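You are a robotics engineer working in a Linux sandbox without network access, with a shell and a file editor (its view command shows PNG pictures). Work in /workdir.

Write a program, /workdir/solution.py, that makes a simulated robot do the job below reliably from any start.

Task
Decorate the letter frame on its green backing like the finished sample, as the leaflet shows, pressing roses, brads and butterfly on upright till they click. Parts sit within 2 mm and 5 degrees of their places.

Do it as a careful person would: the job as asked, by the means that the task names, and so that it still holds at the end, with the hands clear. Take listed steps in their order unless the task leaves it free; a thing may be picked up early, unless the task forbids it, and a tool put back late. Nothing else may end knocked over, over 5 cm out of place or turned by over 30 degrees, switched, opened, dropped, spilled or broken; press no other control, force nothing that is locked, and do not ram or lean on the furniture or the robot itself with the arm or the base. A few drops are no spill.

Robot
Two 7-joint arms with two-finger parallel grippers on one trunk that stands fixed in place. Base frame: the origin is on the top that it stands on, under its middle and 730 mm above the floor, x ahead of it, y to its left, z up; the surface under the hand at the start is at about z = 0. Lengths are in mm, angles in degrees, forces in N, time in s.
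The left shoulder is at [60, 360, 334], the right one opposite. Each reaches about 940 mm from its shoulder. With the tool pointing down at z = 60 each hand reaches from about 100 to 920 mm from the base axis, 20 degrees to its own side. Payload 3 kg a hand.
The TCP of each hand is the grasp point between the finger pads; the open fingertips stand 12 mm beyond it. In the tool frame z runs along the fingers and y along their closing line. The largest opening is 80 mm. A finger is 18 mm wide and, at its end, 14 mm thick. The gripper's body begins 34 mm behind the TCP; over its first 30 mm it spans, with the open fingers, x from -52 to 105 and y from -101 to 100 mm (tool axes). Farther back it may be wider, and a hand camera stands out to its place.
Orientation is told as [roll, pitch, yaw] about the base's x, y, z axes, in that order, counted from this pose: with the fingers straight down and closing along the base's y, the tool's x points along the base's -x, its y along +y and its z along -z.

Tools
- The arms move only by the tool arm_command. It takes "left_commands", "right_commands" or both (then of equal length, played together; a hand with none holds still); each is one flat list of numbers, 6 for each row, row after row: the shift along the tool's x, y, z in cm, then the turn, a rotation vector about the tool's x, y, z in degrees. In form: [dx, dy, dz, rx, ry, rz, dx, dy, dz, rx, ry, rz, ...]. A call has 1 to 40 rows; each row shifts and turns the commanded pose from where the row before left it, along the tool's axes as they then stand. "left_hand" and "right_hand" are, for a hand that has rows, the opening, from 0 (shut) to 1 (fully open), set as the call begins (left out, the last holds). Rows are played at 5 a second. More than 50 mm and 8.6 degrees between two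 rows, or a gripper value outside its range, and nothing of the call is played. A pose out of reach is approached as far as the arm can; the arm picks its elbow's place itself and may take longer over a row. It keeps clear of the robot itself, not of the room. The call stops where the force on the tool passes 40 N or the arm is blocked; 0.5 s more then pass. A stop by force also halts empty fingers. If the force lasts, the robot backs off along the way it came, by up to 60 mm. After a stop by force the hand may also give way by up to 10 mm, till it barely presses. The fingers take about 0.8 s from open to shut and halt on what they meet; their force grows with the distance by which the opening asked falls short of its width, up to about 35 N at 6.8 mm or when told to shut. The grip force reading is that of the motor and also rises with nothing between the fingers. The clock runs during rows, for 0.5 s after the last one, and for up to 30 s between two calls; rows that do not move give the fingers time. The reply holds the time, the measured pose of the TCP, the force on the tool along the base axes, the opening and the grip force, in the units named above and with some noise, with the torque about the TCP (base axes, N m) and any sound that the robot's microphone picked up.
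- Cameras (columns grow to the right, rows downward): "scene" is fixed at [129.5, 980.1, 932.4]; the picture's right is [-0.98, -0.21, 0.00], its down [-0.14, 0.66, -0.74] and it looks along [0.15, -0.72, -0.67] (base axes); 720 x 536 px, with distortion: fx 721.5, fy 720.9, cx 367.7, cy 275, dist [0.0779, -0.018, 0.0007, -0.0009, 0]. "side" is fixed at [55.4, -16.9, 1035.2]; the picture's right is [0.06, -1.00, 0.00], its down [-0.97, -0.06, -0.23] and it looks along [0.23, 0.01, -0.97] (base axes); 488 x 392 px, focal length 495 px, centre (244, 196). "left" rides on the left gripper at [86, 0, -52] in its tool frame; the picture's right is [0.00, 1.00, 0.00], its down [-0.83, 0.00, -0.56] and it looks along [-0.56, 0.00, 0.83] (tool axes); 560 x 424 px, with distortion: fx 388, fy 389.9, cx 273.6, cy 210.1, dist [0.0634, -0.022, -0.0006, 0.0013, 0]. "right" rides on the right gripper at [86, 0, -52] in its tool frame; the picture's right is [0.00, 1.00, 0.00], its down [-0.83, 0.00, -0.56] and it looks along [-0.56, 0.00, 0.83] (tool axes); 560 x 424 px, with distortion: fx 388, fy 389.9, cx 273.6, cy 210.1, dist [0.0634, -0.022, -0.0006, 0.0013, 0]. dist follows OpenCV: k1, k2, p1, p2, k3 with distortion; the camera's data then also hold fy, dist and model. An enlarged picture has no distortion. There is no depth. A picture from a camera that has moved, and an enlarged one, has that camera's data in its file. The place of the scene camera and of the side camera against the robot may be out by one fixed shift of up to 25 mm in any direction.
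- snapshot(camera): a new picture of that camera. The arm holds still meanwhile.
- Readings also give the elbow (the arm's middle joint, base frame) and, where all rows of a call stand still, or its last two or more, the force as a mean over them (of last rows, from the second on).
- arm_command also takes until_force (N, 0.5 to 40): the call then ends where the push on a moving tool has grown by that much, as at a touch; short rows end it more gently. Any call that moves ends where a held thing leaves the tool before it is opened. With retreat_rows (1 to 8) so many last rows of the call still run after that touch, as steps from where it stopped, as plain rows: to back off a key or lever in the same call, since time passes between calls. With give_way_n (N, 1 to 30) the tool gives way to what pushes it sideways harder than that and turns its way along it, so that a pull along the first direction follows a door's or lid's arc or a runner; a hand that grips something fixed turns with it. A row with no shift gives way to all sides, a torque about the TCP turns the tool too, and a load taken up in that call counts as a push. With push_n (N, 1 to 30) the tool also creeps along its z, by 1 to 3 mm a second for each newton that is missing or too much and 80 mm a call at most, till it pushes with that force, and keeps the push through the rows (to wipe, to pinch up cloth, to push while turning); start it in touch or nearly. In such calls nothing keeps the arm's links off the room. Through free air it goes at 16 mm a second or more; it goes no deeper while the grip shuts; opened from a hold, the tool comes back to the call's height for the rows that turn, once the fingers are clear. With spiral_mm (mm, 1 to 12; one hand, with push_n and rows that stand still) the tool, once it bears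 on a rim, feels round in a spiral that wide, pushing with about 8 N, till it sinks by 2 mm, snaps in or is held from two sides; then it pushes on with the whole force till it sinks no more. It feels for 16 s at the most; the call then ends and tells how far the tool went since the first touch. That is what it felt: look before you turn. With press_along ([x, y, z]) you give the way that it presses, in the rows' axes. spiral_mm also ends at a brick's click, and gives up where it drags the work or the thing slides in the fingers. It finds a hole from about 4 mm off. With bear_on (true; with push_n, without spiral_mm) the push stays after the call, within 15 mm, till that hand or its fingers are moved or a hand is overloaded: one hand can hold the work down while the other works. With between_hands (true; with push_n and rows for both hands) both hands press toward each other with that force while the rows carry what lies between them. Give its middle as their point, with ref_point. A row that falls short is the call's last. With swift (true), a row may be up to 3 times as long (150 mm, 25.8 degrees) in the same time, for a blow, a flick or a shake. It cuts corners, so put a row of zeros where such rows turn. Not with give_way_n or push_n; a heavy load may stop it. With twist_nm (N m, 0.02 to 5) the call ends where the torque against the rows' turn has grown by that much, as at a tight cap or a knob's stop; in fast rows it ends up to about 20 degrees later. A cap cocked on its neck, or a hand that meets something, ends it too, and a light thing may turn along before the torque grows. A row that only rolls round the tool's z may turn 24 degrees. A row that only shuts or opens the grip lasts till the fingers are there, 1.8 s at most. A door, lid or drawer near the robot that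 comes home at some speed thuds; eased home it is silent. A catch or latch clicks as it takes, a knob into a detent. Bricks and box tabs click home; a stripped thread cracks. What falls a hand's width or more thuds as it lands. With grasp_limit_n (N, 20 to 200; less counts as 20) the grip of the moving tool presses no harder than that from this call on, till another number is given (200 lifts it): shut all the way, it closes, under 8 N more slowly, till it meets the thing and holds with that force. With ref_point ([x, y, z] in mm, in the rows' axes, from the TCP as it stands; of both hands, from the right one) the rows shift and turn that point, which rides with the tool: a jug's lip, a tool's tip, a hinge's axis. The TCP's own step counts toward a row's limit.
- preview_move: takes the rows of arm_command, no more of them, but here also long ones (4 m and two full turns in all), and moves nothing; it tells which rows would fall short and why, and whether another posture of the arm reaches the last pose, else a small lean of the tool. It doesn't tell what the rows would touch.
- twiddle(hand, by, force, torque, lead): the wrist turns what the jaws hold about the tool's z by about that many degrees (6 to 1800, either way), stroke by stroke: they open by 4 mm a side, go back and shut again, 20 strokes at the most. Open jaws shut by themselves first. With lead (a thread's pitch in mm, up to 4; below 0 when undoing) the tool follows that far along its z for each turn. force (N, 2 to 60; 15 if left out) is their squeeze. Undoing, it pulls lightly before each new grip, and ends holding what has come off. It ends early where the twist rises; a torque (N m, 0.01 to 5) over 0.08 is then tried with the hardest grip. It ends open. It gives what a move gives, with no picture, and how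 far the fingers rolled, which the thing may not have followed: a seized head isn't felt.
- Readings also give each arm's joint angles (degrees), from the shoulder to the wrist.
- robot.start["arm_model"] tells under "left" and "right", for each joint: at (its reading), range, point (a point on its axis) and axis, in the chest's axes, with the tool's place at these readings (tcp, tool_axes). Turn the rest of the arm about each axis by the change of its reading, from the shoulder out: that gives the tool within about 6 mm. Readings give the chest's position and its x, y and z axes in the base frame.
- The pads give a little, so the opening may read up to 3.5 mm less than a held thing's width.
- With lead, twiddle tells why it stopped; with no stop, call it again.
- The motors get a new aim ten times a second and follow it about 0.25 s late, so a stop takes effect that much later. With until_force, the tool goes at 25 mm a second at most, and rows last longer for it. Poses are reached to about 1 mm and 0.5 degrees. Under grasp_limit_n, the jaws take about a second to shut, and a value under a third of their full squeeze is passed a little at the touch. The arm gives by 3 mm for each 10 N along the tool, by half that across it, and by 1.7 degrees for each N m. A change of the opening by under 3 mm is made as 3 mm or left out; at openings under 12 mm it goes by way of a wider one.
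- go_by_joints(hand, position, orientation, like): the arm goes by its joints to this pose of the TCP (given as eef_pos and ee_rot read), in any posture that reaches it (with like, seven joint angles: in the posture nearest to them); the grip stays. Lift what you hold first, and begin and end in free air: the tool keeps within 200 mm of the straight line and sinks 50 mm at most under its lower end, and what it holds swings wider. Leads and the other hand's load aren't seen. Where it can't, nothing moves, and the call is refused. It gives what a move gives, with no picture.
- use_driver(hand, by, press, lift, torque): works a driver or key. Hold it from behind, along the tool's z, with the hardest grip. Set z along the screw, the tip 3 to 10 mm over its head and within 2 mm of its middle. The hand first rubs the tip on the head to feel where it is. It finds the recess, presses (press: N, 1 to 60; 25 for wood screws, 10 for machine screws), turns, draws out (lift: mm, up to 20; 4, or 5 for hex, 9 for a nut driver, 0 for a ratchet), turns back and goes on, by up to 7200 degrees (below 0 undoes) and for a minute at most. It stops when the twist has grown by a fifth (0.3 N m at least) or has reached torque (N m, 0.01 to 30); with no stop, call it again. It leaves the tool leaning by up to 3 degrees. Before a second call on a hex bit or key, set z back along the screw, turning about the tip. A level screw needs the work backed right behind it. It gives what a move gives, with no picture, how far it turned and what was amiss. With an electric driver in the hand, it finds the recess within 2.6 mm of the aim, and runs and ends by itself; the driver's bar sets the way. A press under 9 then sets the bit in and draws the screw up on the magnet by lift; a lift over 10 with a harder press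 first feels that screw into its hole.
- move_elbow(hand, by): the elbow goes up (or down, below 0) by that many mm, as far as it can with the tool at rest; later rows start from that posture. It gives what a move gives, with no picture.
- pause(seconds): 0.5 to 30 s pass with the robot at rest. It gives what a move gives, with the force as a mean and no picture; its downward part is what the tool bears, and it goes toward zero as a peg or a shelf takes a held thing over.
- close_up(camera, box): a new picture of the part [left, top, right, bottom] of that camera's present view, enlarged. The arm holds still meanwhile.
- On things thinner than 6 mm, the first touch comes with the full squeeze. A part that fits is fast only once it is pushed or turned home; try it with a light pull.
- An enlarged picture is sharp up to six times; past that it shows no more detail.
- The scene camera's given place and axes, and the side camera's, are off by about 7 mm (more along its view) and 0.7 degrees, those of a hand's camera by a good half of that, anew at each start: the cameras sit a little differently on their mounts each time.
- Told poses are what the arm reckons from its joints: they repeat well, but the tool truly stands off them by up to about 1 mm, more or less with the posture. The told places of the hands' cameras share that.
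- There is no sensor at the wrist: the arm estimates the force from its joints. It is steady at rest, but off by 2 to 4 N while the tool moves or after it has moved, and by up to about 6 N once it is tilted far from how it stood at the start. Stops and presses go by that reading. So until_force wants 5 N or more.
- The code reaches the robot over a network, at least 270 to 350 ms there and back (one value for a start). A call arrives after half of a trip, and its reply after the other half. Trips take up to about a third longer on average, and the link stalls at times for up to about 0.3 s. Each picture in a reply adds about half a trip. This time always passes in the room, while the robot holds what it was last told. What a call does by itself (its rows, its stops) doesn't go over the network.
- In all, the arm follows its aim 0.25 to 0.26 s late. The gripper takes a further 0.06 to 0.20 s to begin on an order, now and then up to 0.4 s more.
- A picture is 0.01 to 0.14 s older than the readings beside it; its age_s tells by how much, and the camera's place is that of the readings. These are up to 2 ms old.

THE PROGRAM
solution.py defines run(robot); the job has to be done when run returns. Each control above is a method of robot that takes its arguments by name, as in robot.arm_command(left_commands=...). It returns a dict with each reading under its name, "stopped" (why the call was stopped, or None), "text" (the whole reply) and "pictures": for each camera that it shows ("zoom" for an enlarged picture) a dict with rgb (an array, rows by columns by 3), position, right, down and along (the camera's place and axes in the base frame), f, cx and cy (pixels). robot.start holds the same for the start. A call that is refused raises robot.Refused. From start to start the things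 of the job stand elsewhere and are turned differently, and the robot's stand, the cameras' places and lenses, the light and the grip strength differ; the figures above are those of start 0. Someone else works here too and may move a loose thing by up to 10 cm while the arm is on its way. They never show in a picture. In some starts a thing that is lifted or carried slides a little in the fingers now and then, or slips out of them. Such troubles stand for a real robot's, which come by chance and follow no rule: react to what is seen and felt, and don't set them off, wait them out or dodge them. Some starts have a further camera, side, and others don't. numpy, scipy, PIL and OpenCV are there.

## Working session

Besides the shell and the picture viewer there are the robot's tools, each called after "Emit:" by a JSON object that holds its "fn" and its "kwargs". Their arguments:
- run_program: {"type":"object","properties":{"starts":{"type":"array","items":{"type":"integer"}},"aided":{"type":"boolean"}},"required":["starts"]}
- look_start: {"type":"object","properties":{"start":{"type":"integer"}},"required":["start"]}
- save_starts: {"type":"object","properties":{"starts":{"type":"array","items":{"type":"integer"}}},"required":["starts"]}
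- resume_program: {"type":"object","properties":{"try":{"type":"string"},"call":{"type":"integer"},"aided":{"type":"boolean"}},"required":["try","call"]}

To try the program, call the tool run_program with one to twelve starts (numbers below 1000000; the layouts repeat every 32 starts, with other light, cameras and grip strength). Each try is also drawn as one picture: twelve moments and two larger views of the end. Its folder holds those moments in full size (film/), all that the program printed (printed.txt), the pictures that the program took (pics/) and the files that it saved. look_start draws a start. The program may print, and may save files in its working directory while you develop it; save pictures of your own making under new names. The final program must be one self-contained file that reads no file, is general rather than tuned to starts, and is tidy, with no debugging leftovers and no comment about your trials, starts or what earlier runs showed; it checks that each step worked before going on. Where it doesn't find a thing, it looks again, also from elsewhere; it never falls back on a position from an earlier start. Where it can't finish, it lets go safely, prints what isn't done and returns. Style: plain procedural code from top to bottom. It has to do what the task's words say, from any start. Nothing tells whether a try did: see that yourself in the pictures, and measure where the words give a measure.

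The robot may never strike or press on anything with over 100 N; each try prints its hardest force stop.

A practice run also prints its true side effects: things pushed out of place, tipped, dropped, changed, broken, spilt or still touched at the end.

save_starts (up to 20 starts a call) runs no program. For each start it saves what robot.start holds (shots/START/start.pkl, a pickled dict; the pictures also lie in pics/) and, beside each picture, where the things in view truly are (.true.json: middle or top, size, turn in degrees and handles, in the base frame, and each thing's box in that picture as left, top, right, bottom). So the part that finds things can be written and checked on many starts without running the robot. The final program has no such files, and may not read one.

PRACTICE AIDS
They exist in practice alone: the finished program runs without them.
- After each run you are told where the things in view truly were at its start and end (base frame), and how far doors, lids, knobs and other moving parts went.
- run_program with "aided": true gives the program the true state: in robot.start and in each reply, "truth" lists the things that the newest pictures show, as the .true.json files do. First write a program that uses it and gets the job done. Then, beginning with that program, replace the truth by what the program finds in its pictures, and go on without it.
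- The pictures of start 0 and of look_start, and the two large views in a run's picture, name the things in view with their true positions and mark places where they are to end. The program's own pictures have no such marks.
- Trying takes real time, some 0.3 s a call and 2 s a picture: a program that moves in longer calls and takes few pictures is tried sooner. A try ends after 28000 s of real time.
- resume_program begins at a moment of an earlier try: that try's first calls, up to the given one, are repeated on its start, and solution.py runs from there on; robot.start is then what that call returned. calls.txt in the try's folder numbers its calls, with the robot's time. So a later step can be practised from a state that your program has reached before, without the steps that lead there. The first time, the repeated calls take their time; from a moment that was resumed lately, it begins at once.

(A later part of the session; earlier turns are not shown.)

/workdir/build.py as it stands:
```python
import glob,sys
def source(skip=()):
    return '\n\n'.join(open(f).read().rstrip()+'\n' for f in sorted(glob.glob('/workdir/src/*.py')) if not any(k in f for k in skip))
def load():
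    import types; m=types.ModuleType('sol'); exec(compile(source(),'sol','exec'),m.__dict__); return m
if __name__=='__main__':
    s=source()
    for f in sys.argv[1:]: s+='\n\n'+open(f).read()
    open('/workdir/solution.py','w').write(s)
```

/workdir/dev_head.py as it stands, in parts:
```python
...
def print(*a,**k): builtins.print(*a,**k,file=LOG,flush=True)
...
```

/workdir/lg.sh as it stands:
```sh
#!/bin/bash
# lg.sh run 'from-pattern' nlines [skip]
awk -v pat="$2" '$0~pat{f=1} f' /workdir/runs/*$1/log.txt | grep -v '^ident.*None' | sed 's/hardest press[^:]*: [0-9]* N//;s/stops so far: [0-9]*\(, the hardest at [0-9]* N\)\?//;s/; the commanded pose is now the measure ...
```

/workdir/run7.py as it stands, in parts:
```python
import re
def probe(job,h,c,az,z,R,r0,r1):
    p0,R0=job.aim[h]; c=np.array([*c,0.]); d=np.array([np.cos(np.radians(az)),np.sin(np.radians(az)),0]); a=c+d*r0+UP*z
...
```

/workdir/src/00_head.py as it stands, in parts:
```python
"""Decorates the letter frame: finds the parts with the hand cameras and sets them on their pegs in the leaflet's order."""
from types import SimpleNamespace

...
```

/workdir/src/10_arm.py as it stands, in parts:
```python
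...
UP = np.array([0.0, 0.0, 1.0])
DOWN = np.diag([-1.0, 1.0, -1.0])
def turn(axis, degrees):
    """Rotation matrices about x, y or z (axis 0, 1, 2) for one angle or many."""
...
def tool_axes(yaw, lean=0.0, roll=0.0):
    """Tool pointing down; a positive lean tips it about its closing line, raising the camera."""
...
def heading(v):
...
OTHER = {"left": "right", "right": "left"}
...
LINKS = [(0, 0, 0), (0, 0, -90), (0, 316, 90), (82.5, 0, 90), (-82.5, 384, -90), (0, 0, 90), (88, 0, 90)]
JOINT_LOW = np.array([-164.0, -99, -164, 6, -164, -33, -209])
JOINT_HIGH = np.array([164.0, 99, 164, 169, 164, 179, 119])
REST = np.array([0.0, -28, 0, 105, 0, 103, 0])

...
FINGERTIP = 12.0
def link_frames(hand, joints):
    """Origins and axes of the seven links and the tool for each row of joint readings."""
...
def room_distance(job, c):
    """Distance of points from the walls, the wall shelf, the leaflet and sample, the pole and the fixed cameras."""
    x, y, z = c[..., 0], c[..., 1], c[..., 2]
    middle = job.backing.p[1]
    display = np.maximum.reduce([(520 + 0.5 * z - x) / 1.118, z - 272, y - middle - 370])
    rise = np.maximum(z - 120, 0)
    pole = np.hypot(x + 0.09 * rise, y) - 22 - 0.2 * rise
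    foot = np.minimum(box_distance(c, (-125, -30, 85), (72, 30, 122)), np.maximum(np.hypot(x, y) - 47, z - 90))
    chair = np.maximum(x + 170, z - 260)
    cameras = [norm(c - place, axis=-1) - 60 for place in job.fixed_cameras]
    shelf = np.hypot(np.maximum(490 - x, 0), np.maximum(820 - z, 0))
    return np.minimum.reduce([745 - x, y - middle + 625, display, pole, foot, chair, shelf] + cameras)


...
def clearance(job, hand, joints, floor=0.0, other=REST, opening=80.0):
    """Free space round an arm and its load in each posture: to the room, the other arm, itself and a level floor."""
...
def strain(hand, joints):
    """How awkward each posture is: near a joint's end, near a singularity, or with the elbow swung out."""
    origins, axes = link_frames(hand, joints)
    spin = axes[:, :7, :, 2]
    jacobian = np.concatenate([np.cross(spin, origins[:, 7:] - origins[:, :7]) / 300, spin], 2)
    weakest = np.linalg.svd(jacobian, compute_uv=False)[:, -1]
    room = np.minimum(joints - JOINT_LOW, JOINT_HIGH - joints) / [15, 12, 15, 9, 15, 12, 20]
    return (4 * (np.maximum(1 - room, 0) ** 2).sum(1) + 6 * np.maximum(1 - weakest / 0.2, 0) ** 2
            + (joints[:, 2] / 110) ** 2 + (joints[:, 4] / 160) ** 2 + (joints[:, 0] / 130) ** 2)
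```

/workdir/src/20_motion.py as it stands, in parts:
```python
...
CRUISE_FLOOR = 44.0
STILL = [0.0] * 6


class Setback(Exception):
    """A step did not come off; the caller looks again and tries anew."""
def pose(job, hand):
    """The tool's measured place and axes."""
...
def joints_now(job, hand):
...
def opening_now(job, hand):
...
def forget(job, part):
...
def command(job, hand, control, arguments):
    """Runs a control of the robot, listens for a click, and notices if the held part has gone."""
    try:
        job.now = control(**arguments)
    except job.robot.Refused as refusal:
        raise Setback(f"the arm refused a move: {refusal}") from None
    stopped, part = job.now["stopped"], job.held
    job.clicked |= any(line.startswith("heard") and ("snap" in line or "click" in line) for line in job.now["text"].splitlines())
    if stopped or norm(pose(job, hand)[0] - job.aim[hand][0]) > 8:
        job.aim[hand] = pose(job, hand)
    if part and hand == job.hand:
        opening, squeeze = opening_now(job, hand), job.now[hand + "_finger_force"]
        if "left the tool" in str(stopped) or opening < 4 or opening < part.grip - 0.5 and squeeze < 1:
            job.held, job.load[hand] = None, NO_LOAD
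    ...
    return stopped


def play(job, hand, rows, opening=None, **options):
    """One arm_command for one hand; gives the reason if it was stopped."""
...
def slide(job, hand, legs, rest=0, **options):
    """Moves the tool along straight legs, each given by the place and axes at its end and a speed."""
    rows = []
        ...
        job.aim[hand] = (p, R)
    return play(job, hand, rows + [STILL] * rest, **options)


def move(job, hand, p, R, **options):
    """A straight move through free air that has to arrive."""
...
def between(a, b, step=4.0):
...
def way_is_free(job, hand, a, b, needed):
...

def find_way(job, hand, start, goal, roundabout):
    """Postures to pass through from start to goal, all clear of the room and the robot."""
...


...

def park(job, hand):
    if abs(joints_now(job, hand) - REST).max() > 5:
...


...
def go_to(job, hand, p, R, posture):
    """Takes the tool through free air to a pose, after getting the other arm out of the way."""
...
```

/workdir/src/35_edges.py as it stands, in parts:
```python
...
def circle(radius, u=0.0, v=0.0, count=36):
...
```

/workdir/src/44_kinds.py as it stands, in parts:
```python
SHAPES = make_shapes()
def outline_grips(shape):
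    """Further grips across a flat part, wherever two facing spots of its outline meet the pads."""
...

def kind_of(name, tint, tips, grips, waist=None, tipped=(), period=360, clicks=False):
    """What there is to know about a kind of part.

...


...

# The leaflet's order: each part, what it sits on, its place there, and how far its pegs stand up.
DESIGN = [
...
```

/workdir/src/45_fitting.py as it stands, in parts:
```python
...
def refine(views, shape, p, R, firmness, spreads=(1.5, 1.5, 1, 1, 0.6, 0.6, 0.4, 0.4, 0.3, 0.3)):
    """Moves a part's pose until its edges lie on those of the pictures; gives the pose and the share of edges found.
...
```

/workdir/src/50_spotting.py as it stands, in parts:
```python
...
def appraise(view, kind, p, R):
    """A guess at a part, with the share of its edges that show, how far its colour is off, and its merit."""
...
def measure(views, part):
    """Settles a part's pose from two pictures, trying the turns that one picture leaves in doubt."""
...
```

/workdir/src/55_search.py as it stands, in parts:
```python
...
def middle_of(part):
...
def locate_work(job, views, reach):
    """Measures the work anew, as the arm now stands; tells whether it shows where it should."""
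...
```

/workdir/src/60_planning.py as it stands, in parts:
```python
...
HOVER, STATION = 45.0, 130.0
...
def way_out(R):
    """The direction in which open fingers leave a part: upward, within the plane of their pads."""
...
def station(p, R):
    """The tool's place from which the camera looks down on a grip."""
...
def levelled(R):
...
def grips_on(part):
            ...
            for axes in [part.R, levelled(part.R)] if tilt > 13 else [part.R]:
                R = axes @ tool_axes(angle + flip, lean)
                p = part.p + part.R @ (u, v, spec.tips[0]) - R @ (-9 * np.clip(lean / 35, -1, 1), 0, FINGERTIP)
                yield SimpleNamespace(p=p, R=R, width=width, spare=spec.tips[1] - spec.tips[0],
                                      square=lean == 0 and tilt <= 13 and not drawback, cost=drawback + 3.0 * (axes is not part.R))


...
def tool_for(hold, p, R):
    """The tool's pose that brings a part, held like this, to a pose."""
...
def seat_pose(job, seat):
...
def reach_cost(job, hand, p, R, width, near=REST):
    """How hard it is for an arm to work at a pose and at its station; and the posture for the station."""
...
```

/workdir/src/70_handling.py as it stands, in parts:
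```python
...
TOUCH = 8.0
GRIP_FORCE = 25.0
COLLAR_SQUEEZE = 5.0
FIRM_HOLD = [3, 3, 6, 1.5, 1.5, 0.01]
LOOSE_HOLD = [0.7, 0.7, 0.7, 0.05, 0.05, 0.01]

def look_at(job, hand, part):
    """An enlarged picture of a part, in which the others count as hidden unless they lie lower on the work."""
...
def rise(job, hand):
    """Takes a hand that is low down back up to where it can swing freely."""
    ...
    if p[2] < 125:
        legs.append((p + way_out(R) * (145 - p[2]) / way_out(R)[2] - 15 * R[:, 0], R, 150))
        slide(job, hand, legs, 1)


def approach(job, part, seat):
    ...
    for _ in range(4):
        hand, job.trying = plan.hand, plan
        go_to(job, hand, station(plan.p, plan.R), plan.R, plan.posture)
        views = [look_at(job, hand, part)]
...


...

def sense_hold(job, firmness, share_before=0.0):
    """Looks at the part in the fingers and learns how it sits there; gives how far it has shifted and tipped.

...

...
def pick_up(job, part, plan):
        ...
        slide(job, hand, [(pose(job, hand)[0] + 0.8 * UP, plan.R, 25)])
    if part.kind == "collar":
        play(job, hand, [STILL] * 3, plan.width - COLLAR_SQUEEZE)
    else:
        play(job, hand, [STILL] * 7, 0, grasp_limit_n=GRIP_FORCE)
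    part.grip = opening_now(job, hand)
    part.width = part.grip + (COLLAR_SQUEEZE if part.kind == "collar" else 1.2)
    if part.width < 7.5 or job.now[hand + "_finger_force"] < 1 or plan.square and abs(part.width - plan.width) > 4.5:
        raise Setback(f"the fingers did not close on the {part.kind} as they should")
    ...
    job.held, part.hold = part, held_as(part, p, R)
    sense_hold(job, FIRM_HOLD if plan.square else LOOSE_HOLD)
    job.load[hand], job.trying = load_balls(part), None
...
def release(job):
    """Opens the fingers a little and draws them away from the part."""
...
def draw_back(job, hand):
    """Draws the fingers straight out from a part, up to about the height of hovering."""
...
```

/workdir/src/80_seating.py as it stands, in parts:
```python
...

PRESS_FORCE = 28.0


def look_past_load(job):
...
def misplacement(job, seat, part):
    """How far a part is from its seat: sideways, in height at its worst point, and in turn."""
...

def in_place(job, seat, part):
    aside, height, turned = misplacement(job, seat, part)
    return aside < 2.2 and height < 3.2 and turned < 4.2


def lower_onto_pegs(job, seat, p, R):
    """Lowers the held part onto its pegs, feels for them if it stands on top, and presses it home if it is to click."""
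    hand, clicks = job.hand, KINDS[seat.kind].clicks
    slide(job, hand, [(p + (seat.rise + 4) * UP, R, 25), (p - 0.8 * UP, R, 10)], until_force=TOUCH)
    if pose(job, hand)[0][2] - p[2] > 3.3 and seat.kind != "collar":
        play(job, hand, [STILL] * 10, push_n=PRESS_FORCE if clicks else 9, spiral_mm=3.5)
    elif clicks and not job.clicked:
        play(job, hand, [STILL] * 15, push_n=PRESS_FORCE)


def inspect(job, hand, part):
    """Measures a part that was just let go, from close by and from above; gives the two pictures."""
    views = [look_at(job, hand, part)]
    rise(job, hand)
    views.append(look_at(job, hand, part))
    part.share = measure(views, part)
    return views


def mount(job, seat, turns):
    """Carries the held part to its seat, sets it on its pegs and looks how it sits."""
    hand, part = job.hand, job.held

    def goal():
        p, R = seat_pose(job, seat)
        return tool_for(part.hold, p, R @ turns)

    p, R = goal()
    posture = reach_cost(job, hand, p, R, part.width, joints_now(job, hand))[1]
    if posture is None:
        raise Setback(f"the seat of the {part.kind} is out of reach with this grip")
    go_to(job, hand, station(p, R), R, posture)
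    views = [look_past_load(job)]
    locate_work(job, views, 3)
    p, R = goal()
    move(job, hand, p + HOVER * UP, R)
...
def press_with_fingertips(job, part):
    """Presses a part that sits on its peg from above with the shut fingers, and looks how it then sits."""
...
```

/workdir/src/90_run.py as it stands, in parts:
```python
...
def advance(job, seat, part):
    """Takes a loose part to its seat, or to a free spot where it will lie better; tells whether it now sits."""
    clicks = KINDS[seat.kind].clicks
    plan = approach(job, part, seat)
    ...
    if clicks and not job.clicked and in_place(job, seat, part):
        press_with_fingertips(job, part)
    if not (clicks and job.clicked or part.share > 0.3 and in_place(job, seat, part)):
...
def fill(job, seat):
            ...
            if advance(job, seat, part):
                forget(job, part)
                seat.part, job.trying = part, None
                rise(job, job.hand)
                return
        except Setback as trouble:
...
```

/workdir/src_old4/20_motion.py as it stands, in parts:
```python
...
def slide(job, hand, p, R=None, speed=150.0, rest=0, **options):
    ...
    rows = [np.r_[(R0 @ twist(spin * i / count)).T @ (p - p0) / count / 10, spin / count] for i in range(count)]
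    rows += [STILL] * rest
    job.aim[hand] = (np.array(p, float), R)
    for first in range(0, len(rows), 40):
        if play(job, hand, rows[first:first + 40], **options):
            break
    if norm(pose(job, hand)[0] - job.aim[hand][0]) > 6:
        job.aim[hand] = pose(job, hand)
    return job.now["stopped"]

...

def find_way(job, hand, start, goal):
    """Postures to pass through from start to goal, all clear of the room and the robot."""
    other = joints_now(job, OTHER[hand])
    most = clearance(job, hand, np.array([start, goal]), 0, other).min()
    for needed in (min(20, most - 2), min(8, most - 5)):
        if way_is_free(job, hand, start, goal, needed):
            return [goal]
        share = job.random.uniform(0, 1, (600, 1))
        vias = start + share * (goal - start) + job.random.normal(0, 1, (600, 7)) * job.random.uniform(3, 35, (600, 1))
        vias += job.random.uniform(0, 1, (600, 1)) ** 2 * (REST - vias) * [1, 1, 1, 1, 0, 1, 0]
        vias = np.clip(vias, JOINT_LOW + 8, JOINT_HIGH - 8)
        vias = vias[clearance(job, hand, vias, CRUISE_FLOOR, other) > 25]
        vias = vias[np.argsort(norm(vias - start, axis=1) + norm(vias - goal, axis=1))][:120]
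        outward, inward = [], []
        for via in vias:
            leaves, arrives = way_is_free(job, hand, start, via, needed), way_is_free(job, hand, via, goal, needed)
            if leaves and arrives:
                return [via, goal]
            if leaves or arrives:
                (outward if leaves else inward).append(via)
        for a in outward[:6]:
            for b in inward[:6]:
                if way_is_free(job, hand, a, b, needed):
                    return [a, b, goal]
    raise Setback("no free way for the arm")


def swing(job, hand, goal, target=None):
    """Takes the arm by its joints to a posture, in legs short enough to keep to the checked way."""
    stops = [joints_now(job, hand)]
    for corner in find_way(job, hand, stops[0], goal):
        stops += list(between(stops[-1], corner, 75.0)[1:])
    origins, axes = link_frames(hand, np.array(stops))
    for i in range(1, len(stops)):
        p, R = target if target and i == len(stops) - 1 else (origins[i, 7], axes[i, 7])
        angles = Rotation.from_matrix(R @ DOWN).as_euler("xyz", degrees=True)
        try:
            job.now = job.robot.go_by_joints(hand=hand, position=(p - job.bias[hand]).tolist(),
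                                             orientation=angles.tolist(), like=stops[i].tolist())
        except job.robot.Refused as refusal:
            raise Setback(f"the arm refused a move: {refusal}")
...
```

```bash
cd /workdir && W=190 ./lg.sh 017_start101 'SEAT brass' 36 | grep -v 'go_ \|^base'| sed 's/head pan.*//' ; echo; sed -n 623,645p runs/017_start101/log.txt | sed 's/head pan, tilt: \[[^]]*\]//;s/hardest press[^:]*: [0-9]* N//' | cut -c1-260
```

```text
SEAT brass brad [-20,-75,8] t 716.5 real 1449 cpu 58 call 416 OK [0.7,-0.44,-0.37] yaw 1.2 tilt 0.9 [0.8,0.5,1.2] s0.85 
plan steel brad left [343.9,129,20.4] yaw -104 lean 1 w 17.8 cost 2.0 direct
 [418] t720.3 arm l [340.5,113.5,149.4] [-0.2,0.6,-103.7] F[-1.5,1.1,-0.4] o23.2/0.1 
ident 143 1 [344,129,6] steel brad [343.4,130.7,6.1] yaw -86.4 tilt 1.9 m42 s0.78 o0.03
plan steel brad left [343.5,130.2,20.6] yaw -101 lean 2 w 17.8 cost -1.9 direct
 [420] t722.9 arm l [343.1,129.1,65.1] [-0.7,1.8,-101.5] F[-1.4,1.8,-0.5] o27.2/0.0 {'left_hand': 0.34} 
measure [143, 144] steel brad [342.6,128.7,4.6] yaw -88.2 tilt 6.2 s0.68 moved [-0.79,-1.98,-1.56] [-7.2,2.6,-1.8]
settle steel brad [343.3,130.3,5.8] yaw -88.8 tilt 0.0
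plan steel brad left [343.3,130.3,20.3] yaw -104 lean 0 w 17.8 cost -1.9 direct
 [422] t726.9 arm l [343.3,130,19.7] [0,0.1,-103.7] F[-3.3,0.7,0.2] o27.2/0.0 {'until_force': 8, 'left_hand': 0.34} 
 [423] t729.5 arm l [343.2,130,19.8] [0,0.1,-103.7] F[-3.3,0.8,0.3] o16.9/25.6 {'grasp_limit_n': 25, 'left_hand': 0.0} 
hold 145 steel brad shift [0.04,0.02,-0.03] turn [0.1,-0.2,-1.2] s0.81 at [0.3,0,14.5] axis [0.006,0.002,-1]
 [425] t732.6 arm l [339.4,115.2,144.2] [0,0,-103.7] F[-0.5,1.5,-0.4] o16.9/25.0 
 [427] t735.8 arm l [270.4,-25.2,165.1] [0.1,0.7,-105.9] F[-1.1,1.6,0.2] o16.9/25.2 
 [429] t738.1 arm l [274.5,-10.5,80.8] [0.1,0.7,-106] F[-2.8,1.3,-1.3] o16.9/25.6 
hold 148 steel brad shift [0.03,0,-0.03] turn [0.1,-0.2,0.1] s0.84 at [0.3,-0,14.5] axis [0.009,0.005,-1]
goal [274.7,-10.2,35.8]
 [432] t743.2 arm l [274.8,-10.8,37.2] [0.5,0.9,-105.9] F[-1.8,0.7,-0.8] o16.9/25.9 {'until_force': 8.0} 
 [433] t747.1 arm l [274.8,-11.4,34.1] [0.2,0.3,-105.8] F[-7.2,6.8,26.9] o16.7/24.5 {'push_n': 28.0} 
 [434] t749.7 arm l [274.9,-11.4,34.2] [0,0,-105.8] F[-1.4,-0.3,-0.3] o22.7/0.2 {'left_hand': 0.29} 
 [435] t751.6 arm l [275.3,-10.5,71.1] [0,0,-105.3] F[-0.4,0.5,0.3] o22.7/0.0 
 [437] t753.8 arm l [271.3,-25.3,144.3] [0,0,-105.3] F[-1.2,-0.3,-0.3] o22.7/0.0 
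measure [149, 150] steel brad [276,-9.5,24.2] yaw -96.1 tilt 0.0 s0.85 moved [1.05,1.56,4.06] [-0.1,0.2,-6.3]
SEAT steel brad [4,-75,8] t 753.8 real 1605 cpu 59 call 438 OK [-0.22,1.06,2.35] yaw -6.4 tilt 0.0 [1.1,2.4,6.4] s0.85 seems to sit turned
plan steel brad left [168.4,-27.7,18.8] yaw 173 lean 0 w 17.8 cost 30.2 STAGE
 [440] t758.6 arm l [153.5,-25.8,148.1] [0.1,-0.1,172.6] F[-2.4,0.4,0] o22.7/0.1 
ident 151 1 [165,-27,0] steel brad [164.2,-27.7,0.1] yaw 113.4 tilt 3.4 m28 s0.64 o0.14
plan steel brad left [165.3,-28.1,17.5] yaw -5 lean 42 w 17.8 cost 18.5 STAGE
 [444] t766.2 arm l [221.9,-37.1,128.6] [1.6,41.7,-5.7] F[-1.2,-0.1,-1] o22.7/0.0 

  [534] t919.4 arm l [348.2,-284.2,158.8] [-3.6,-2.0,-118.4] F[-1.9,-0.4,-0.8] o67.7/0.1  {'left_hand': 0.85}  
plan teal rose right [240.5,-319.5,23.3] yaw 169 lean -2 w 23.6 cost 8.1 direct
  [535] t922.6 go_ l [427.0,359.9,610.6] [-0.2,-0.3,0.1] F[-0.6,-0.3,-1.2] o67.7/0.1 [1,-28,-0,106,-0,103,0]   
  [536] t925.0 go_ r [564.0,-443.1,556.0] [-56.8,-3.7,26.8] F[-1.2,-2.2,-4.2] o23.2/0.0 [-12,-24,13,125,-52,58,-3]   
  [537] t927.3 go_ r [564.0,-318.9,350.1] [-53.9,33.7,91.2] F[-0.4,-1.4,-1.7] o23.2/0.1 [-23,-21,25,146,-104,14,-6]   
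  [538] t929.6 go_ r [227.2,-317.7,154.0] [-0.5,-1.5,169.1] F[-0.2,-3.0,-0.8] o23.2/0.1 [-38,-18,40,166,-156,-32,-10]   
  [539] t930.8 arm r [227.4,-317.6,154.1] [-0.5,-1.6,169.1] F[-0.3,-3.2,-0.8] o23.2/0.1    
ident 171 1 [240.0,-319.0,6.0] teal rose [240.2,-319.3,6.2] yaw 94.3 tilt 0.8 m95 s0.93 o0.03
plan teal rose right [240.5,-319.2,23.5] yaw -176 lean -1 w 23.6 cost 3.4 direct
  [541] t933.2 arm r [234.2,-317.6,112.2] [-0.2,-1.3,176.7] F[-0.1,-0.2,-1.0] o32.2/0.1  {'right_hand': 0.41} right hand out of reach, approached as far as the arm can: row 2 (row 2: the arm would meet the robot's body; short by 15.0 mm and 3.0 degrees)  
Setback: the arm did not get to its place
  [542] t935.0 arm r [233.9,-317.8,111.3] [-0.2,-1.3,176.7] F[-0.5,-0.1,-1.1] o40.1/0.0  {'right_hand': 0.5}  
  [543] t936.5 arm r [219.0,-317.4,144.5] [-0.2,-1.3,176.7] F[0.1,-0.5,-1.7] o40.1/0.1    
plan teal rose right [240.5,-319.2,23.5] yaw -176 lean -1 w 23.6 cost 7.4 direct
  [544] t937.9 go_ r [226.2,-319.1,154.1] [0.2,-0.8,-175.6] F[-1.2,-0.5,-2.1] o40.1/0.0 [-34,-18,38,166,-158,-31,-20]   
  [545] t939.0 arm r [226.0,-319.2,154.1] [0.1,-0.7,-175.7] F[-1.0,-0.9,-1.9] o40.1/0.0    
ident 172 1 [240.0,-319.0,6.0] teal rose [240.2,-319.2,6.3] yaw 94.3 tilt 0.9 m97 s0.93 o0.03
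plan teal rose right [240.6,-319.1,23.6] yaw -176 lean -1 w 23.6 cost 3.4 direct
  [547] t941.4 arm r [234.1,-318.5,111.8] [0.1,-0.7,-175.8] F[0.1,-1.9,-1.5] o32.2/0.2  {'right_hand': 0.41} right hand out of reach, approached as far as the arm can: row 2 (row 2: the arm would meet the robot's body; short by 15.0 mm and 0.0 degrees)  
Setback: the arm did not get to its place
  [548] t942.8 arm r [233.8,-318.5,111.6] [0.1,-0.7,-175.7] F[0.0,-1.7,-1.7] o40.1/0.1  {'right_hand': 0.5}  
  [549] t944.3 arm r [218.5,-320.1,144.8] [0.1,-0.7,-175.7] F[-0.1,-3.0,-0.3] o40.1/0.0    
plan teal rose right [240.6,-319.1,23.6] yaw -161 lean -1 w 23.6 cost 7.6 direct
```

```bash
cd /workdir && sed -n 505,560p runs/017_start101/log.txt | grep -v '^  \[' | cut -c1-200; ls runs/017_start101/tiles | awk -F_ '$1>=151 && $1<=164' | tr '\n' ' '; cd runs/017_start101/tiles && python3 /workdir/montage.py /workdir/v/a.png 8 0.9 $(ls | awk -F_ '$1>=151 && $1<=164')
```

```text
ident 151 1 [165.0,-27.0,0.0] steel brad [164.2,-27.7,0.1] yaw 113.4 tilt 3.4 m28 s0.64 o0.14
plan steel brad left [165.3,-28.1,17.5] yaw -5 lean 42 w 17.8 cost 18.5 STAGE
ident 152 1 [164.0,-28.0,0.0] steel brad [162.6,-27.2,-0.1] yaw -43.8 tilt 2.0 m27 s0.62 o0.10
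plan steel brad left [165.6,-27.1,15.5] yaw 1 lean 25 w 18.7 cost 20.1 STAGE
measure [152, 153] steel brad [167.7,-27.5,0.8] yaw 95.6 tilt 24.3 s0.65 moved [0.71,0.18,-0.18] [5.2,-0.8,-7.1]
plan steel brad left [161.6,-25.2,16.9] yaw -25 lean -11 w 18.7 cost 54.3 STAGE
ident 154 1 [165.0,-27.0,0.0] steel brad [167.7,-29.2,0.5] yaw -36.6 tilt 24.8 m50 s0.88 o0.04
plan steel brad left [161.4,-27.5,16.9] yaw -15 lean -11 w 17.8 cost 65.8 STAGE
measure [154, 155] steel brad [166.6,-27.1,5.6] yaw -39.5 tilt 30.9 s0.89 moved [-1.16,2.12,5.11] [5.7,-6.9,1.0]
plan steel brad left [164.7,-27.0,18.4] yaw -1 lean 25 w 17.8 cost 20.6 STAGE
ident 156 1 [164.0,-27.0,0.0] steel brad [168.2,-27.5,5.1] yaw -92.0 tilt 32.8 m37 s0.73 o0.11
plan steel brad left [166.1,-27.4,21.5] yaw -1 lean 25 w 17.8 cost 18.6 STAGE
measure [156, 157] steel brad [168.1,-27.6,2.6] yaw -39.8 tilt 30.3 s0.76 moved [-0.06,-0.11,-3.09] [-0.0,2.2,-2.8]
plan steel brad left [161.6,-29.4,16.9] yaw 26 lean -11 w 19.6 cost 33.0 STAGE
Setback: there is no settled way to grip the steel brad
plan steel brad left [161.6,-29.4,16.9] yaw 26 lean -11 w 19.6 cost 33.0 STAGE
ident 158 1 [165.0,-27.0,0.0] steel brad [167.7,-24.6,0.4] yaw -36.2 tilt 24.6 m49 s0.86 o0.07
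plan steel brad right [161.4,-26.3,16.9] yaw 15 lean -11 w 17.8 cost 64.1 STAGE
ident 159 1 [166.0,-25.0,0.0] steel brad [169.4,-26.6,0.7] yaw -35.1 tilt 26.6 m54 s0.93 o0.03
plan steel brad right [162.9,-28.2,16.9] yaw 18 lean -11 w 18.8 cost 54.7 STAGE
measure [159, 160] steel brad [168.2,-27.2,4.3] yaw -36.1 tilt 30.5 s0.89 moved [-1.2,-0.61,3.56] [-1.1,-4.0,-0.3]
plan steel brad right [163.1,-28.9,18.8] yaw 31 lean 0 w 19.6 cost 23.7 STAGE
hold 161 steel brad shift [0.79,-0.23,-0.09] turn [-1.0,-0.3,-0.8] s0.90 at [-4.3,-1.3,14.7] axis [0.448,0.233,-0.863]
hold 162 steel brad shift [0.25,-0.11,0.29] turn [-4.6,-0.8,0.8] s0.91 at [-4.0,-1.1,15.0] axis [0.457,0.169,-0.873]
151_id.png 152_id.png 152_ms.png 153_ms.png 154_id.png 154_ms.png 155_ms.png 156_id.png 156_ms.png 157_ms.png 158_id.png 159_id.png 159_ms.png 160_ms.png 161_hold.png 162_hold.png 163_id.png 163_ms.png 164_ms.png 
```

View /workdir/v/a.png

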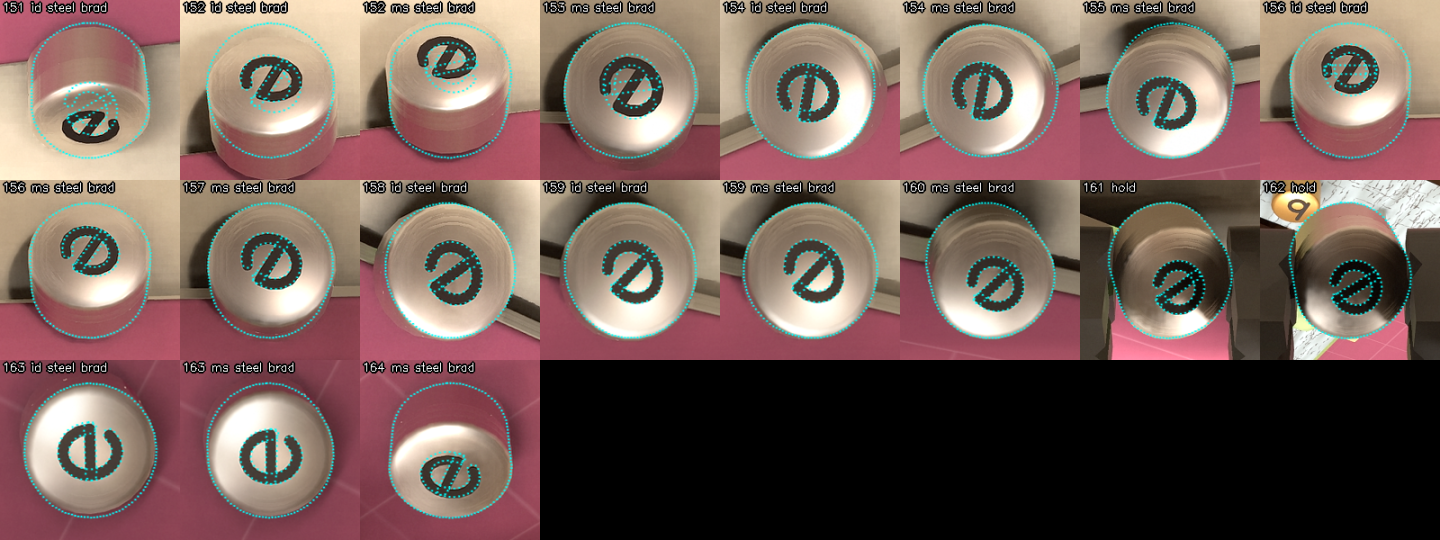

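```bash
cd /workdir && cat vw.py; sed -n 1,12p data.py; ls runs; python3 - <<'E'
import json
j=json.load(open('/workdir/shots/10/pics/000_scene.true.json'))
print(j['things'][3])
E
```

```text
import build,pickle,cv2,glob,numpy as np,sys
from montage import montage
S=build.load(); globals().update({k:v for k,v in S.__dict__.items() if not k.startswith('__')})
np.set_printoptions(suppress=True,linewidth=170,precision=2)
_C={}
def rundir(r): return sorted(glob.glob(f'/workdir/runs/*{r}'))[-1]
def raws(r):
    if r not in _C:
        f=open(rundir(r)+'/views.pkl','rb'); L={}
        while True:
            try: d=pickle.load(f); L[d['n']]=d
            except EOFError: break
        _C[r]=L
    return _C[r]
def V(r,n):
    d=raws(r)[n]; A=CAMERA_AXES@d['tool'][1].T
    v=view_of(dict(rgb=cv2.imdecode(d['png'],1),f=d['f'],cx=d['centre'][0],cy=d['centre'][1],right=A[0],down=A[1],along=A[2]),d['fix'],d['cast'],d['tool'][0],d['opening']); v.n=n; v.hand=d['hand']; return v
def pic(v,parts=(),text=None):
    im=np.ascontiguousarray(v.rgb[...,::-1]).copy()
    for g in parts:
        px,n,d=expected_edges(v,SHAPES[g.kind],g.p,g.R)
        for q,r in zip(px,d): cv2.circle(im,tuple(np.round(np.clip(q,-999,999)*8).astype(int).tolist()),7,(255,255,0) if r else (255,0,0),-1,cv2.LINE_AA,3)
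    cv2.putText(im,str(v.n if text is None else text),(4,20),0,.7,(255,255,255),2); return im
def desc(p): return f'{p.kind} {p.p.round(1)} yaw {heading(p.R[:,0]):.1f} tilt {tilt_of(p.R):.1f}'+(f' m{p.merit:.0f} s{p.share:.2f} o{p.off:.2f}' if hasattr(p,'share') else '')
def P(kind,p,yaw=0,R=None): return SimpleNamespace(kind=kind,p=np.array(p,float),R=turn(2,yaw) if R is None else R)
if __name__=='__main__':
    r=sys.argv[1]; ns=[int(a) for a in sys.argv[2:]]
    cv2.imwrite('v/a.png',montage([pic(V(r,n)) for n in ns],min(3,len(ns)),1 if len(ns)<3 else .75))
import build,pickle,cv2,glob,numpy as np
from montage import montage
S=build.load(); globals().update({k:v for k,v in S.__dict__.items() if not k.startswith('__')})
np.set_printoptions(suppress=True,linewidth=170,precision=2)
SETS={int(f.split('start')[1].split('/')[0]):f for f in sorted(glob.glob('/workdir/runs/*/data.pkl'))}
def raw(s):
    D=pickle.load(open(SETS[s],'rb'))
    for d in D['views']: d['m']=np.array([3.58,-.05,2.44]) if (s,d['hand'])==(39,'left') else np.array([.42,0,.12])
    return D
def tool_of(d):
    A=np.array([d['right'],d['down'],d['along']]); R=A.T@CAMERA_AXES; return d['position']-R@(CAMERA_PLACE+d.get('m',0)),R
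def mk(d,fix=None):
003_start0
004_start0
005_start0
006_start11
006_start13
006_start20
007_start11
008_start0
009_start34
009_start45
010_start11
011_start14
012_start39
012_start52
012_start56
012_start60
013_start38
013_start42
014_start38
014_start42
015_start11
016_start38
016_start42
016_start64
016_start69
017_start101
017_start70
017_start74
017_start96
019_start70
019_start96
{'name': 'long swirl', 'centre': [377.0, -353.0, 9.0], 'size': [35.0, 69.0, 10.0], 'yaw': -24.0, 'tilt': 9, 'foot_top_z': [-2.0, 20.0], 'box': [522, 139, 559, 162]}
```

```bash
cd /workdir && cp -r src src_ctx6 && python3 - <<'E'
import re
def sub(f,a,b,n=1):
    s=open(f).read(); assert s.count(a)>=1,(f,a); assert n==0 or s.count(a)==n,(f,a,s.count(a)); open(f,'w').write(s.replace(a,b))
f='src/10_arm.py'
sub(f,'JOINT_LOW = np.array([-164.0, -99, -164, 6, -164, -33, -209])\nJOINT_HIGH = np.array([164.0, 99, 164, 169, 164, 179, 119])\nREST = np.array([0.0, -28, 0, 105, 0, 103, 0])',
 'JOINT_LOW = np.array([-164.0, -99, -164, 6, -125, -12, -209])\nJOINT_HIGH = np.array([164.0, 99, 164, 169, 125, 179, 119])\nREST = np.array([0.0, -42, 0, 115, 0, 107, 0])')
sub(f,'''    shelf = np.hypot(np.maximum(490 - x, 0), np.maximum(820 - z, 0))
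    return np.minimum.reduce([745 - x, y - middle + 625, display, pole, foot, chair, shelf] + cameras)''',
'''    cupboard = np.hypot(np.maximum(495 - x, 0), np.maximum(825 - z, 0))
    bracket = np.maximum(0.63 * (750 - x) + 0.776 * (715 - z), 560 - x)
    return np.minimum.reduce([745 - x, y - middle + 625, display, pole, foot, chair, cupboard, bracket] + cameras)''')
sub(f,'the walls, the wall shelf,','the walls, the cupboard,')
sub(f,'''    room = np.minimum(joints - JOINT_LOW, JOINT_HIGH - joints) / [15, 12, 15, 9, 15, 12, 20]
    return (4 * (np.maximum(1 - room, 0) ** 2).sum(1) + 6''','''    room = np.minimum(joints - JOINT_LOW, JOINT_HIGH - joints) / [15, 12, 15, 9, 15, 12, 20]
    return (np.maximum(1 - room, 0) ** 2 @ [10, 10, 10, 4, 10, 10, 10] + 6''')

f='src/20_motion.py'
sub(f,'''    job.clicked |= any(line.startswith("heard") and ("snap" in line or "click" in line) for line in job.now["text"].splitlines())
    if stopped or norm(pose(job, hand)[0] - job.aim[hand][0]) > 8:''','''    for sound in re.findall("snap|click|pop", " ".join(re.findall("heard.*", job.now["text"]))):
        job.clicked = sound != "pop"
    if stopped or norm(pose(job, hand)[0] - job.aim[hand][0]) > 14:''')
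sub(f,'"""Runs a control of the robot, listens for a click, and notices if the held part has gone."""','"""Runs a control of the robot, listens for a part clicking on or popping off, and notices if the held part has gone."""')
sub(f,'''    return play(job, hand, rows + [STILL] * rest, **options)
''','''    rows += [STILL] * rest
    while len(rows) > MOST_ROWS:
        aim, first, rows = job.aim[hand], rows[:MOST_ROWS], rows[MOST_ROWS:]
        if play(job, hand, first, **options):
            return job.now["stopped"]
        job.aim[hand] = aim
    return play(job, hand, rows, **options)
''')
sub(f,'STILL = [0.0] * 6\n','STILL = [0.0] * 6\nMOST_ROWS = 40\n')
s=open(f).read()
a=s.index('def find_way'); b=s.index('def park')
s=s[:a]+'''def find_way(job, hand, start, goal):
    """Postures to pass through from start to goal, all clear of the room and the robot."""
    other = joints_now(job, OTHER[hand])
    most = clearance(job, hand, np.array([start, goal]), 0, other).min()
    for needed in (min(20, most - 2), min(8, most - 5)):
        if way_is_free(job, hand, start, goal, needed):
            return [goal]
        share = job.random.uniform(0, 1, (600, 1))
        vias = start + share * (goal - start) + job.random.normal(0, 1, (600, 7)) * job.random.uniform(3, 35, (600, 1))
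        vias += job.random.uniform(0, 1, (600, 1)) ** 2 * (REST - vias) * [1, 1, 1, 1, 0, 1, 0]
        vias = np.clip(vias, JOINT_LOW + 8, JOINT_HIGH - 8)
        vias = vias[clearance(job, hand, vias, CRUISE_FLOOR, other) > 25]
        vias = vias[np.argsort(norm(vias - start, axis=1) + norm(vias - goal, axis=1))][:120]
        outward, inward = [], []
        for via in vias:
            leaves, arrives = way_is_free(job, hand, start, via, needed), way_is_free(job, hand, via, goal, needed)
            if leaves and arrives:
                return [via, goal]
            if leaves or arrives:
                (outward if leaves else inward).append(via)
        for a in outward[:6]:
            for b in inward[:6]:
                if way_is_free(job, hand, a, b, needed):
                    return [a, b, goal]
    raise Setback("there is no free way for the arm")


def reach_by_joints(job, hand, p, R, posture):
    """Sends the arm by its joints to a pose; tells whether the controller took the order."""
    angles, before = Rotation.from_matrix(R @ DOWN).as_euler("xyz", degrees=True), job.now
    try:
        command(job, hand, job.robot.go_by_joints, {
            "hand": hand, "position": (p - job.bias[hand]).tolist(), "orientation": angles.tolist(), "like": posture.tolist()})
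    except Setback:
        if job.now is not before:
            raise
        return False
    job.aim[hand] = pose(job, hand) if job.now["stopped"] else (p, R)
    return True


def swing(job, hand, goal, target=None):
    """Takes the arm to a posture, in legs short enough to keep to the checked way.

    Where the controller will not go by the joints, the tool follows the same way by rows.
    """
    stops = [joints_now(job, hand)]
    for corner in find_way(job, hand, stops[0], goal):
        stops += list(between(stops[-1], corner, 75.0)[1:])
    for before, stop in zip(stops, stops[1:]):
        origins, axes = link_frames(hand, between(before, stop, 10.0)[1:])
        legs = [(p, R, 180) for p, R in zip(origins[:, 7], axes[:, 7])]
        if target and stop is stops[-1]:
            legs[-1] = (*target, 180)
        p, R, _ = legs[-1]
        if not reach_by_joints(job, hand, p, R, stop):
            slide(job, hand, legs, 1)
        if job.now["stopped"] or norm(pose(job, hand)[0] - p) > 8:
            raise Setback("the arm was stopped on its way")


'''+s[b:]
open(f,'w').write(s)
sub('src/00_head.py','from types import','import re\nfrom types import')

f='src/44_kinds.py'
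s=open(f).read()
a=s.index('def kind_of'); b=s.index('# The leaflet')
s=s[:a]+'''def kind_of(name, tint, tips, grips, waist=None, tipped=(), period=360, press=None, force=25, squeeze=80):
    """What there is to know about a kind of part.

    tint: its colour; tips: the lowest level for the fingertips, the one that its seat needs, and the highest;
    grips: the middle, direction, width and drawback of each (those without one also suit the part's seat);
    waist: where a round part is held when it lies tipped over; tipped: the tilts at which it then rests;
    press: how it is pressed on, if it is to click; force and squeeze: how hard and how far the fingers may shut on it.
    """
    grips = [(*grip, 0) for grip in grips] + ([] if waist or name in ("frame", "collar") else outline_grips(SHAPES[name]))
    return SimpleNamespace(shape=SHAPES[name], tint=np.array(tint), tips=tips, grips=grips, waist=waist, tipped=tipped,
                           period=period, press=press, force=force, squeeze=squeeze, soft=squeeze < 6)


def all_round(width):
    return [(0, 0, angle, width) for angle in range(0, 180, 15)]


def brad_kind(name, tint, width, waist, tipped, period=360):
    return kind_of(name, tint, (2.5, 4, 5.8), all_round(width), waist, tipped, period, "held", 40)


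def rose_kind(name, tint, width, waist, tilt, press="held", squeeze=7.5):
    return kind_of(name, tint, (5, 6, 9), all_round(width), waist, (tilt, 180), 360, press, 25, squeeze)


KINDS = {
    "frame": kind_of("frame", (-0.05, 0.03), (1.6, 1.6, 3), [(-60, 4, 0, 44), (60, 4, 0, 44), (0, 81, 90, 42), (0, -77, 90, 50)]),
    "curled swirl": kind_of("curled swirl", (0.40, -0.28), (3, 3, 6), [(1.9, -16.2, 44, 12.3), (0, 12, 0, 28.5)]),
    "long swirl": kind_of("long swirl", (0.42, -0.30), (3, 3, 6), [(8.4, 0.1, 174, 12.6), (6.6, -8.1, 164, 13)]),
    "letter": kind_of("letter", (0.44, -0.42), (6, 9.5, 10.3), [(0, 4, 0, 45.6)]),
    "butterfly": kind_of("butterfly", (0.53, -0.56), (4.5, 7, 7.8), [(0, -1.1, 90, 26.5)], press="from above"),
    "collar": kind_of("collar", (-0.13, -0.43), (2, 2, 4),
                      [(*turn(2, a)[:2, 0] * 2.5, a + 1.4, 48.5) for a in range(0, 360, 72)], period=72, squeeze=5),
    "pearl": brad_kind("pearl", (0.10, -0.10), 14, 7, (98, 125, 150, 175), 1),
    "brass brad": brad_kind("brass brad", (0.39, -0.64), 17.8, 5, (33, 90, 180)),
    "steel brad": brad_kind("steel brad", (0.12, -0.08), 17.8, 5, (33, 90, 180)),
    "teal rose": rose_kind("teal rose", (-0.32, -0.21), 23.6, 12, 62),
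    "pink rose": rose_kind("pink rose", (0.52, 0.02), 32, 13, 45),
    "cream rose": rose_kind("cream rose", (0.11, -0.32), 36.4, 14, 38, "from above", 5.8)}

'''+s[b:]
open(f,'w').write(s)

f='src/60_planning.py'
sub(f,'''                R = axes @ tool_axes(angle + flip, lean)
                p = part.p + part.R @ (u, v, spec.tips[0]) - R @ (-9 * np.clip(lean / 35, -1, 1), 0, FINGERTIP)
                yield SimpleNamespace(p=p, R=R, width=width, spare=spec.tips[1] - spec.tips[0],
                                      square=lean == 0 and tilt <= 13 and not drawback, cost=drawback + 3.0 * (axes is not part.R))''',
'''                R, square = axes @ tool_axes(angle + flip, lean), lean == 0 and tilt <= 13 and not drawback
                level = spec.tips[1] if square else spec.tips[0]
                p = part.p + part.R @ (u, v, level) - R @ (-9 * np.clip(lean / 35, -1, 1), 0, FINGERTIP)
                yield SimpleNamespace(p=p, R=R, width=width, spare=spec.tips[2] - level, square=square, cost=drawback + 3.0 * (axes is not part.R))''')

f='src/70_handling.py'
sub(f,'''GRIP_FORCE = 25.0
COLLAR_SQUEEZE = 5.0
FIRM_HOLD = [3, 3, 6, 1.5, 1.5, 0.01]
''','''FIRM_HOLD = [3, 3, 6, 1.5, 1.5, 1.5]
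SOFT_HOLD = [3, 3, 6, 1.5, 1.5, 10]
''')
sub(f,'''        legs.append((p + way_out(R) * (145 - p[2]) / way_out(R)[2] - 15 * R[:, 0], R, 150))
        slide(job, hand, legs, 1)
''','''        p = p + way_out(R) * (145 - p[2]) / way_out(R)[2] - 15 * R[:, 0]
        slide(job, hand, legs + [(p, R, 150)], 1)
        if pose(job, hand)[0][2] < 90:
            reach_by_joints(job, hand, p, R, joints_now(job, hand))
''')
sub(f,'''def sense_hold(job, firmness, share_before=0.0):''','''def firm_hold(part):
    return SOFT_HOLD if KINDS[part.kind].soft else FIRM_HOLD


def sense_hold(job, firmness, share_before=0.0):''')
sub(f,'''    if part.kind == "collar":
        play(job, hand, [STILL] * 3, plan.width - COLLAR_SQUEEZE)
    else:
        play(job, hand, [STILL] * 7, 0, grasp_limit_n=GRIP_FORCE)
    part.grip = opening_now(job, hand)
    part.width = part.grip + (COLLAR_SQUEEZE if part.kind == "collar" else 1.2)
''','''    play(job, hand, [STILL] * 7, plan.width - spec.squeeze, grasp_limit_n=spec.force)
    part.grip = opening_now(job, hand)
    part.width = plan.width if spec.soft else part.grip + 1.3
''')
sub(f,'''    hand, job.trying = plan.hand, plan
    legs =''','''    hand, spec, job.trying = plan.hand, KINDS[part.kind], plan
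    legs =''')
sub(f,'sense_hold(job, FIRM_HOLD if plan.square else LOOSE_HOLD)','sense_hold(job, firm_hold(part) if plan.square else LOOSE_HOLD)')

f='src/80_seating.py'
s=open(f).read()
a=s.index('def in_place')
s=s[:a].replace('PRESS_FORCE = 28.0\n','PRESS_FORCE = 30.0\nFEELING = np.r_[[(0, 0)], circle(1.4, count=6)[[0, 3, 1, 4, 2, 5]], circle(2.6, count=6) @ turn(2, 30)[:2, :2]]\n')+'''def in_place(job, seat, part):
    aside, height, turned = misplacement(job, seat, part)
    return aside < 2.2 and height < 3.2 and turned < 3.8


def lower_onto_pegs(job, seat, p, R):
    """Lowers the held part onto its pegs; while it stands on top of them, lifts it and tries a little to the side."""
    hand, clicks = job.hand, KINDS[seat.kind].press
    depth = -0.3 if seat.kind == "letter" else 0.8
    for offset in FEELING:
        goal = p + np.r_[offset, 0]
        legs = [(goal + (seat.rise + 3.5) * UP, R, 25), (goal - depth * UP, R, 10)]
        if offset.any():
            slide(job, hand, [(job.aim[hand][0] + 3 * UP, R, 15), legs.pop(0)])
        touched = slide(job, hand, legs, until_force=TOUCH)
        if not touched or pose(job, hand)[0][2] - p[2] < (3.2 if clicks else 2.6):
            return
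    raise Setback(f"the {seat.kind} does not find its pegs")


def press_home(job, hand):
    """Presses straight down, a little harder each time, till there is a click; then eases off without pulling."""
    start = pose(job, hand)[0][2]
    while not job.clicked and not (job.now["stopped"] and job.aim[hand][0][2] < start - 0.5):
        missing = PRESS_FORCE - job.now[hand + "_wrist_force"][2]
        p, R = job.aim[hand]
        if missing < 1 or p[2] < start - 13:
            break
        slide(job, hand, [(p - np.clip(0.3 * missing, 1, 3) * UP, R, 8)], 2)
    p, R = job.aim[hand]
    slide(job, hand, [(p + max(pose(job, hand)[0][2] - 1.3 - p[2], 0) * UP, R, 20)], 1)


def inspect(job, seat, part):
    """Measures a part that was just let go, from close by and from above, first of all as sitting on its seat."""
    views = [look_at(job, job.hand, part)]
    rise(job, job.hand)
    views.append(look_at(job, job.hand, part))
    p, R, _ = refine(views, SHAPES[part.kind], seat_pose(job, seat)[0], levelled(part.R), [0.3, 0.3, 0.5, 0.3, 0.3, 0.02], FINE_STEPS)
    seated = np.mean([appraise(view, part.kind, p, R).share for view in views])
    part.share = measure(views, part)
    if seated > part.share - 0.05:
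        part.p, part.R, part.share = p, R, seated


def mount(job, seat, turns):
    """Carries the held part to its seat, sets it on its pegs and looks how it sits."""
    hand, part = job.hand, job.held

    def goal():
        p, R = seat_pose(job, seat)
        return tool_for(part.hold, p, R @ turns)

    p, R = goal()
    posture = reach_cost(job, hand, p, R, part.width, joints_now(job, hand))[1]
    if posture is None:
        raise Setback(f"the seat of the {part.kind} is out of reach with this grip")
    go_to(job, hand, station(p, R), R, posture)
    views = [look_past_load(job)]
    locate_work(job, views, 3)
    p, R = goal()
    move(job, hand, p + HOVER * UP, R)
    views.append(look_past_load(job))
    if not locate_work(job, views, 1.5) and part.kind != "frame":
        job.work_in_doubt = True
        raise Setback("the frame does not show where it should be")
    share = part.share
    shift, tipped = sense_hold(job, firm_hold(part), share)
    if shift > 3.5 or tipped > 7 or part.share < max(share - 0.25, 0.3):
        raise Setback(f"the {part.kind} has slid in the fingers")
    lower_onto_pegs(job, seat, *goal())
    if KINDS[part.kind].press == "held":
        press_home(job, hand)
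    release(job)
    inspect(job, seat, part)


def press_from_above(job, seat, part):
    """Presses a part that sits on its peg with the shut fingertips, and looks how it then sits."""
    hand, R = job.hand, tool_axes(heading(-pose(job, job.hand)[1][:, 0]))
    p = np.r_[middle_of(part)[:2], seat_pose(job, seat)[0][2] + SHAPES[part.kind].cloud[:, 2].max() + FINGERTIP]
    move(job, hand, p + 25 * UP, R, opening=0)
    slide(job, hand, [(p + 6 * UP, R, 25), (p - 3 * UP, R, 8)], until_force=TOUCH)
    press_home(job, hand)
    draw_back(job, hand)
    play(job, hand, [STILL] * 3, 50)
    inspect(job, seat, part)
'''
open(f,'w').write(s)

f='src/90_run.py'
sub(f,'clicks = KINDS[seat.kind].clicks','clicks = KINDS[seat.kind].press')
sub(f,'press_with_fingertips(job, part)','press_from_above(job, seat, part)')
sub(f,'''                forget(job, part)
                seat.part, job.trying = part, None
''','''                forget(job, part)
                part.p, part.R = seat_pose(job, seat)[0], levelled(part.R)
                seat.part, job.trying = part, None
''')
E
grep -n "def circle" -A4 src/35_edges.py; grep -n "\.tips\|\.clicks" src/*.py mock.py dev_head.py
```

```text
23:def circle(radius, u=0.0, v=0.0, count=36):
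24-    a = np.arange(count) * 2 * np.pi / count
25-    return radius * np.c_[np.cos(a), np.sin(a)] + [u, v]
26-
27-
src/60_planning.py:71:                level = spec.tips[1] if square else spec.tips[0]
src/60_planning.py:73:                yield SimpleNamespace(p=p, R=R, width=width, spare=spec.tips[2] - level, square=square, cost=drawback + 3.0 * (axes is not part.R))
```

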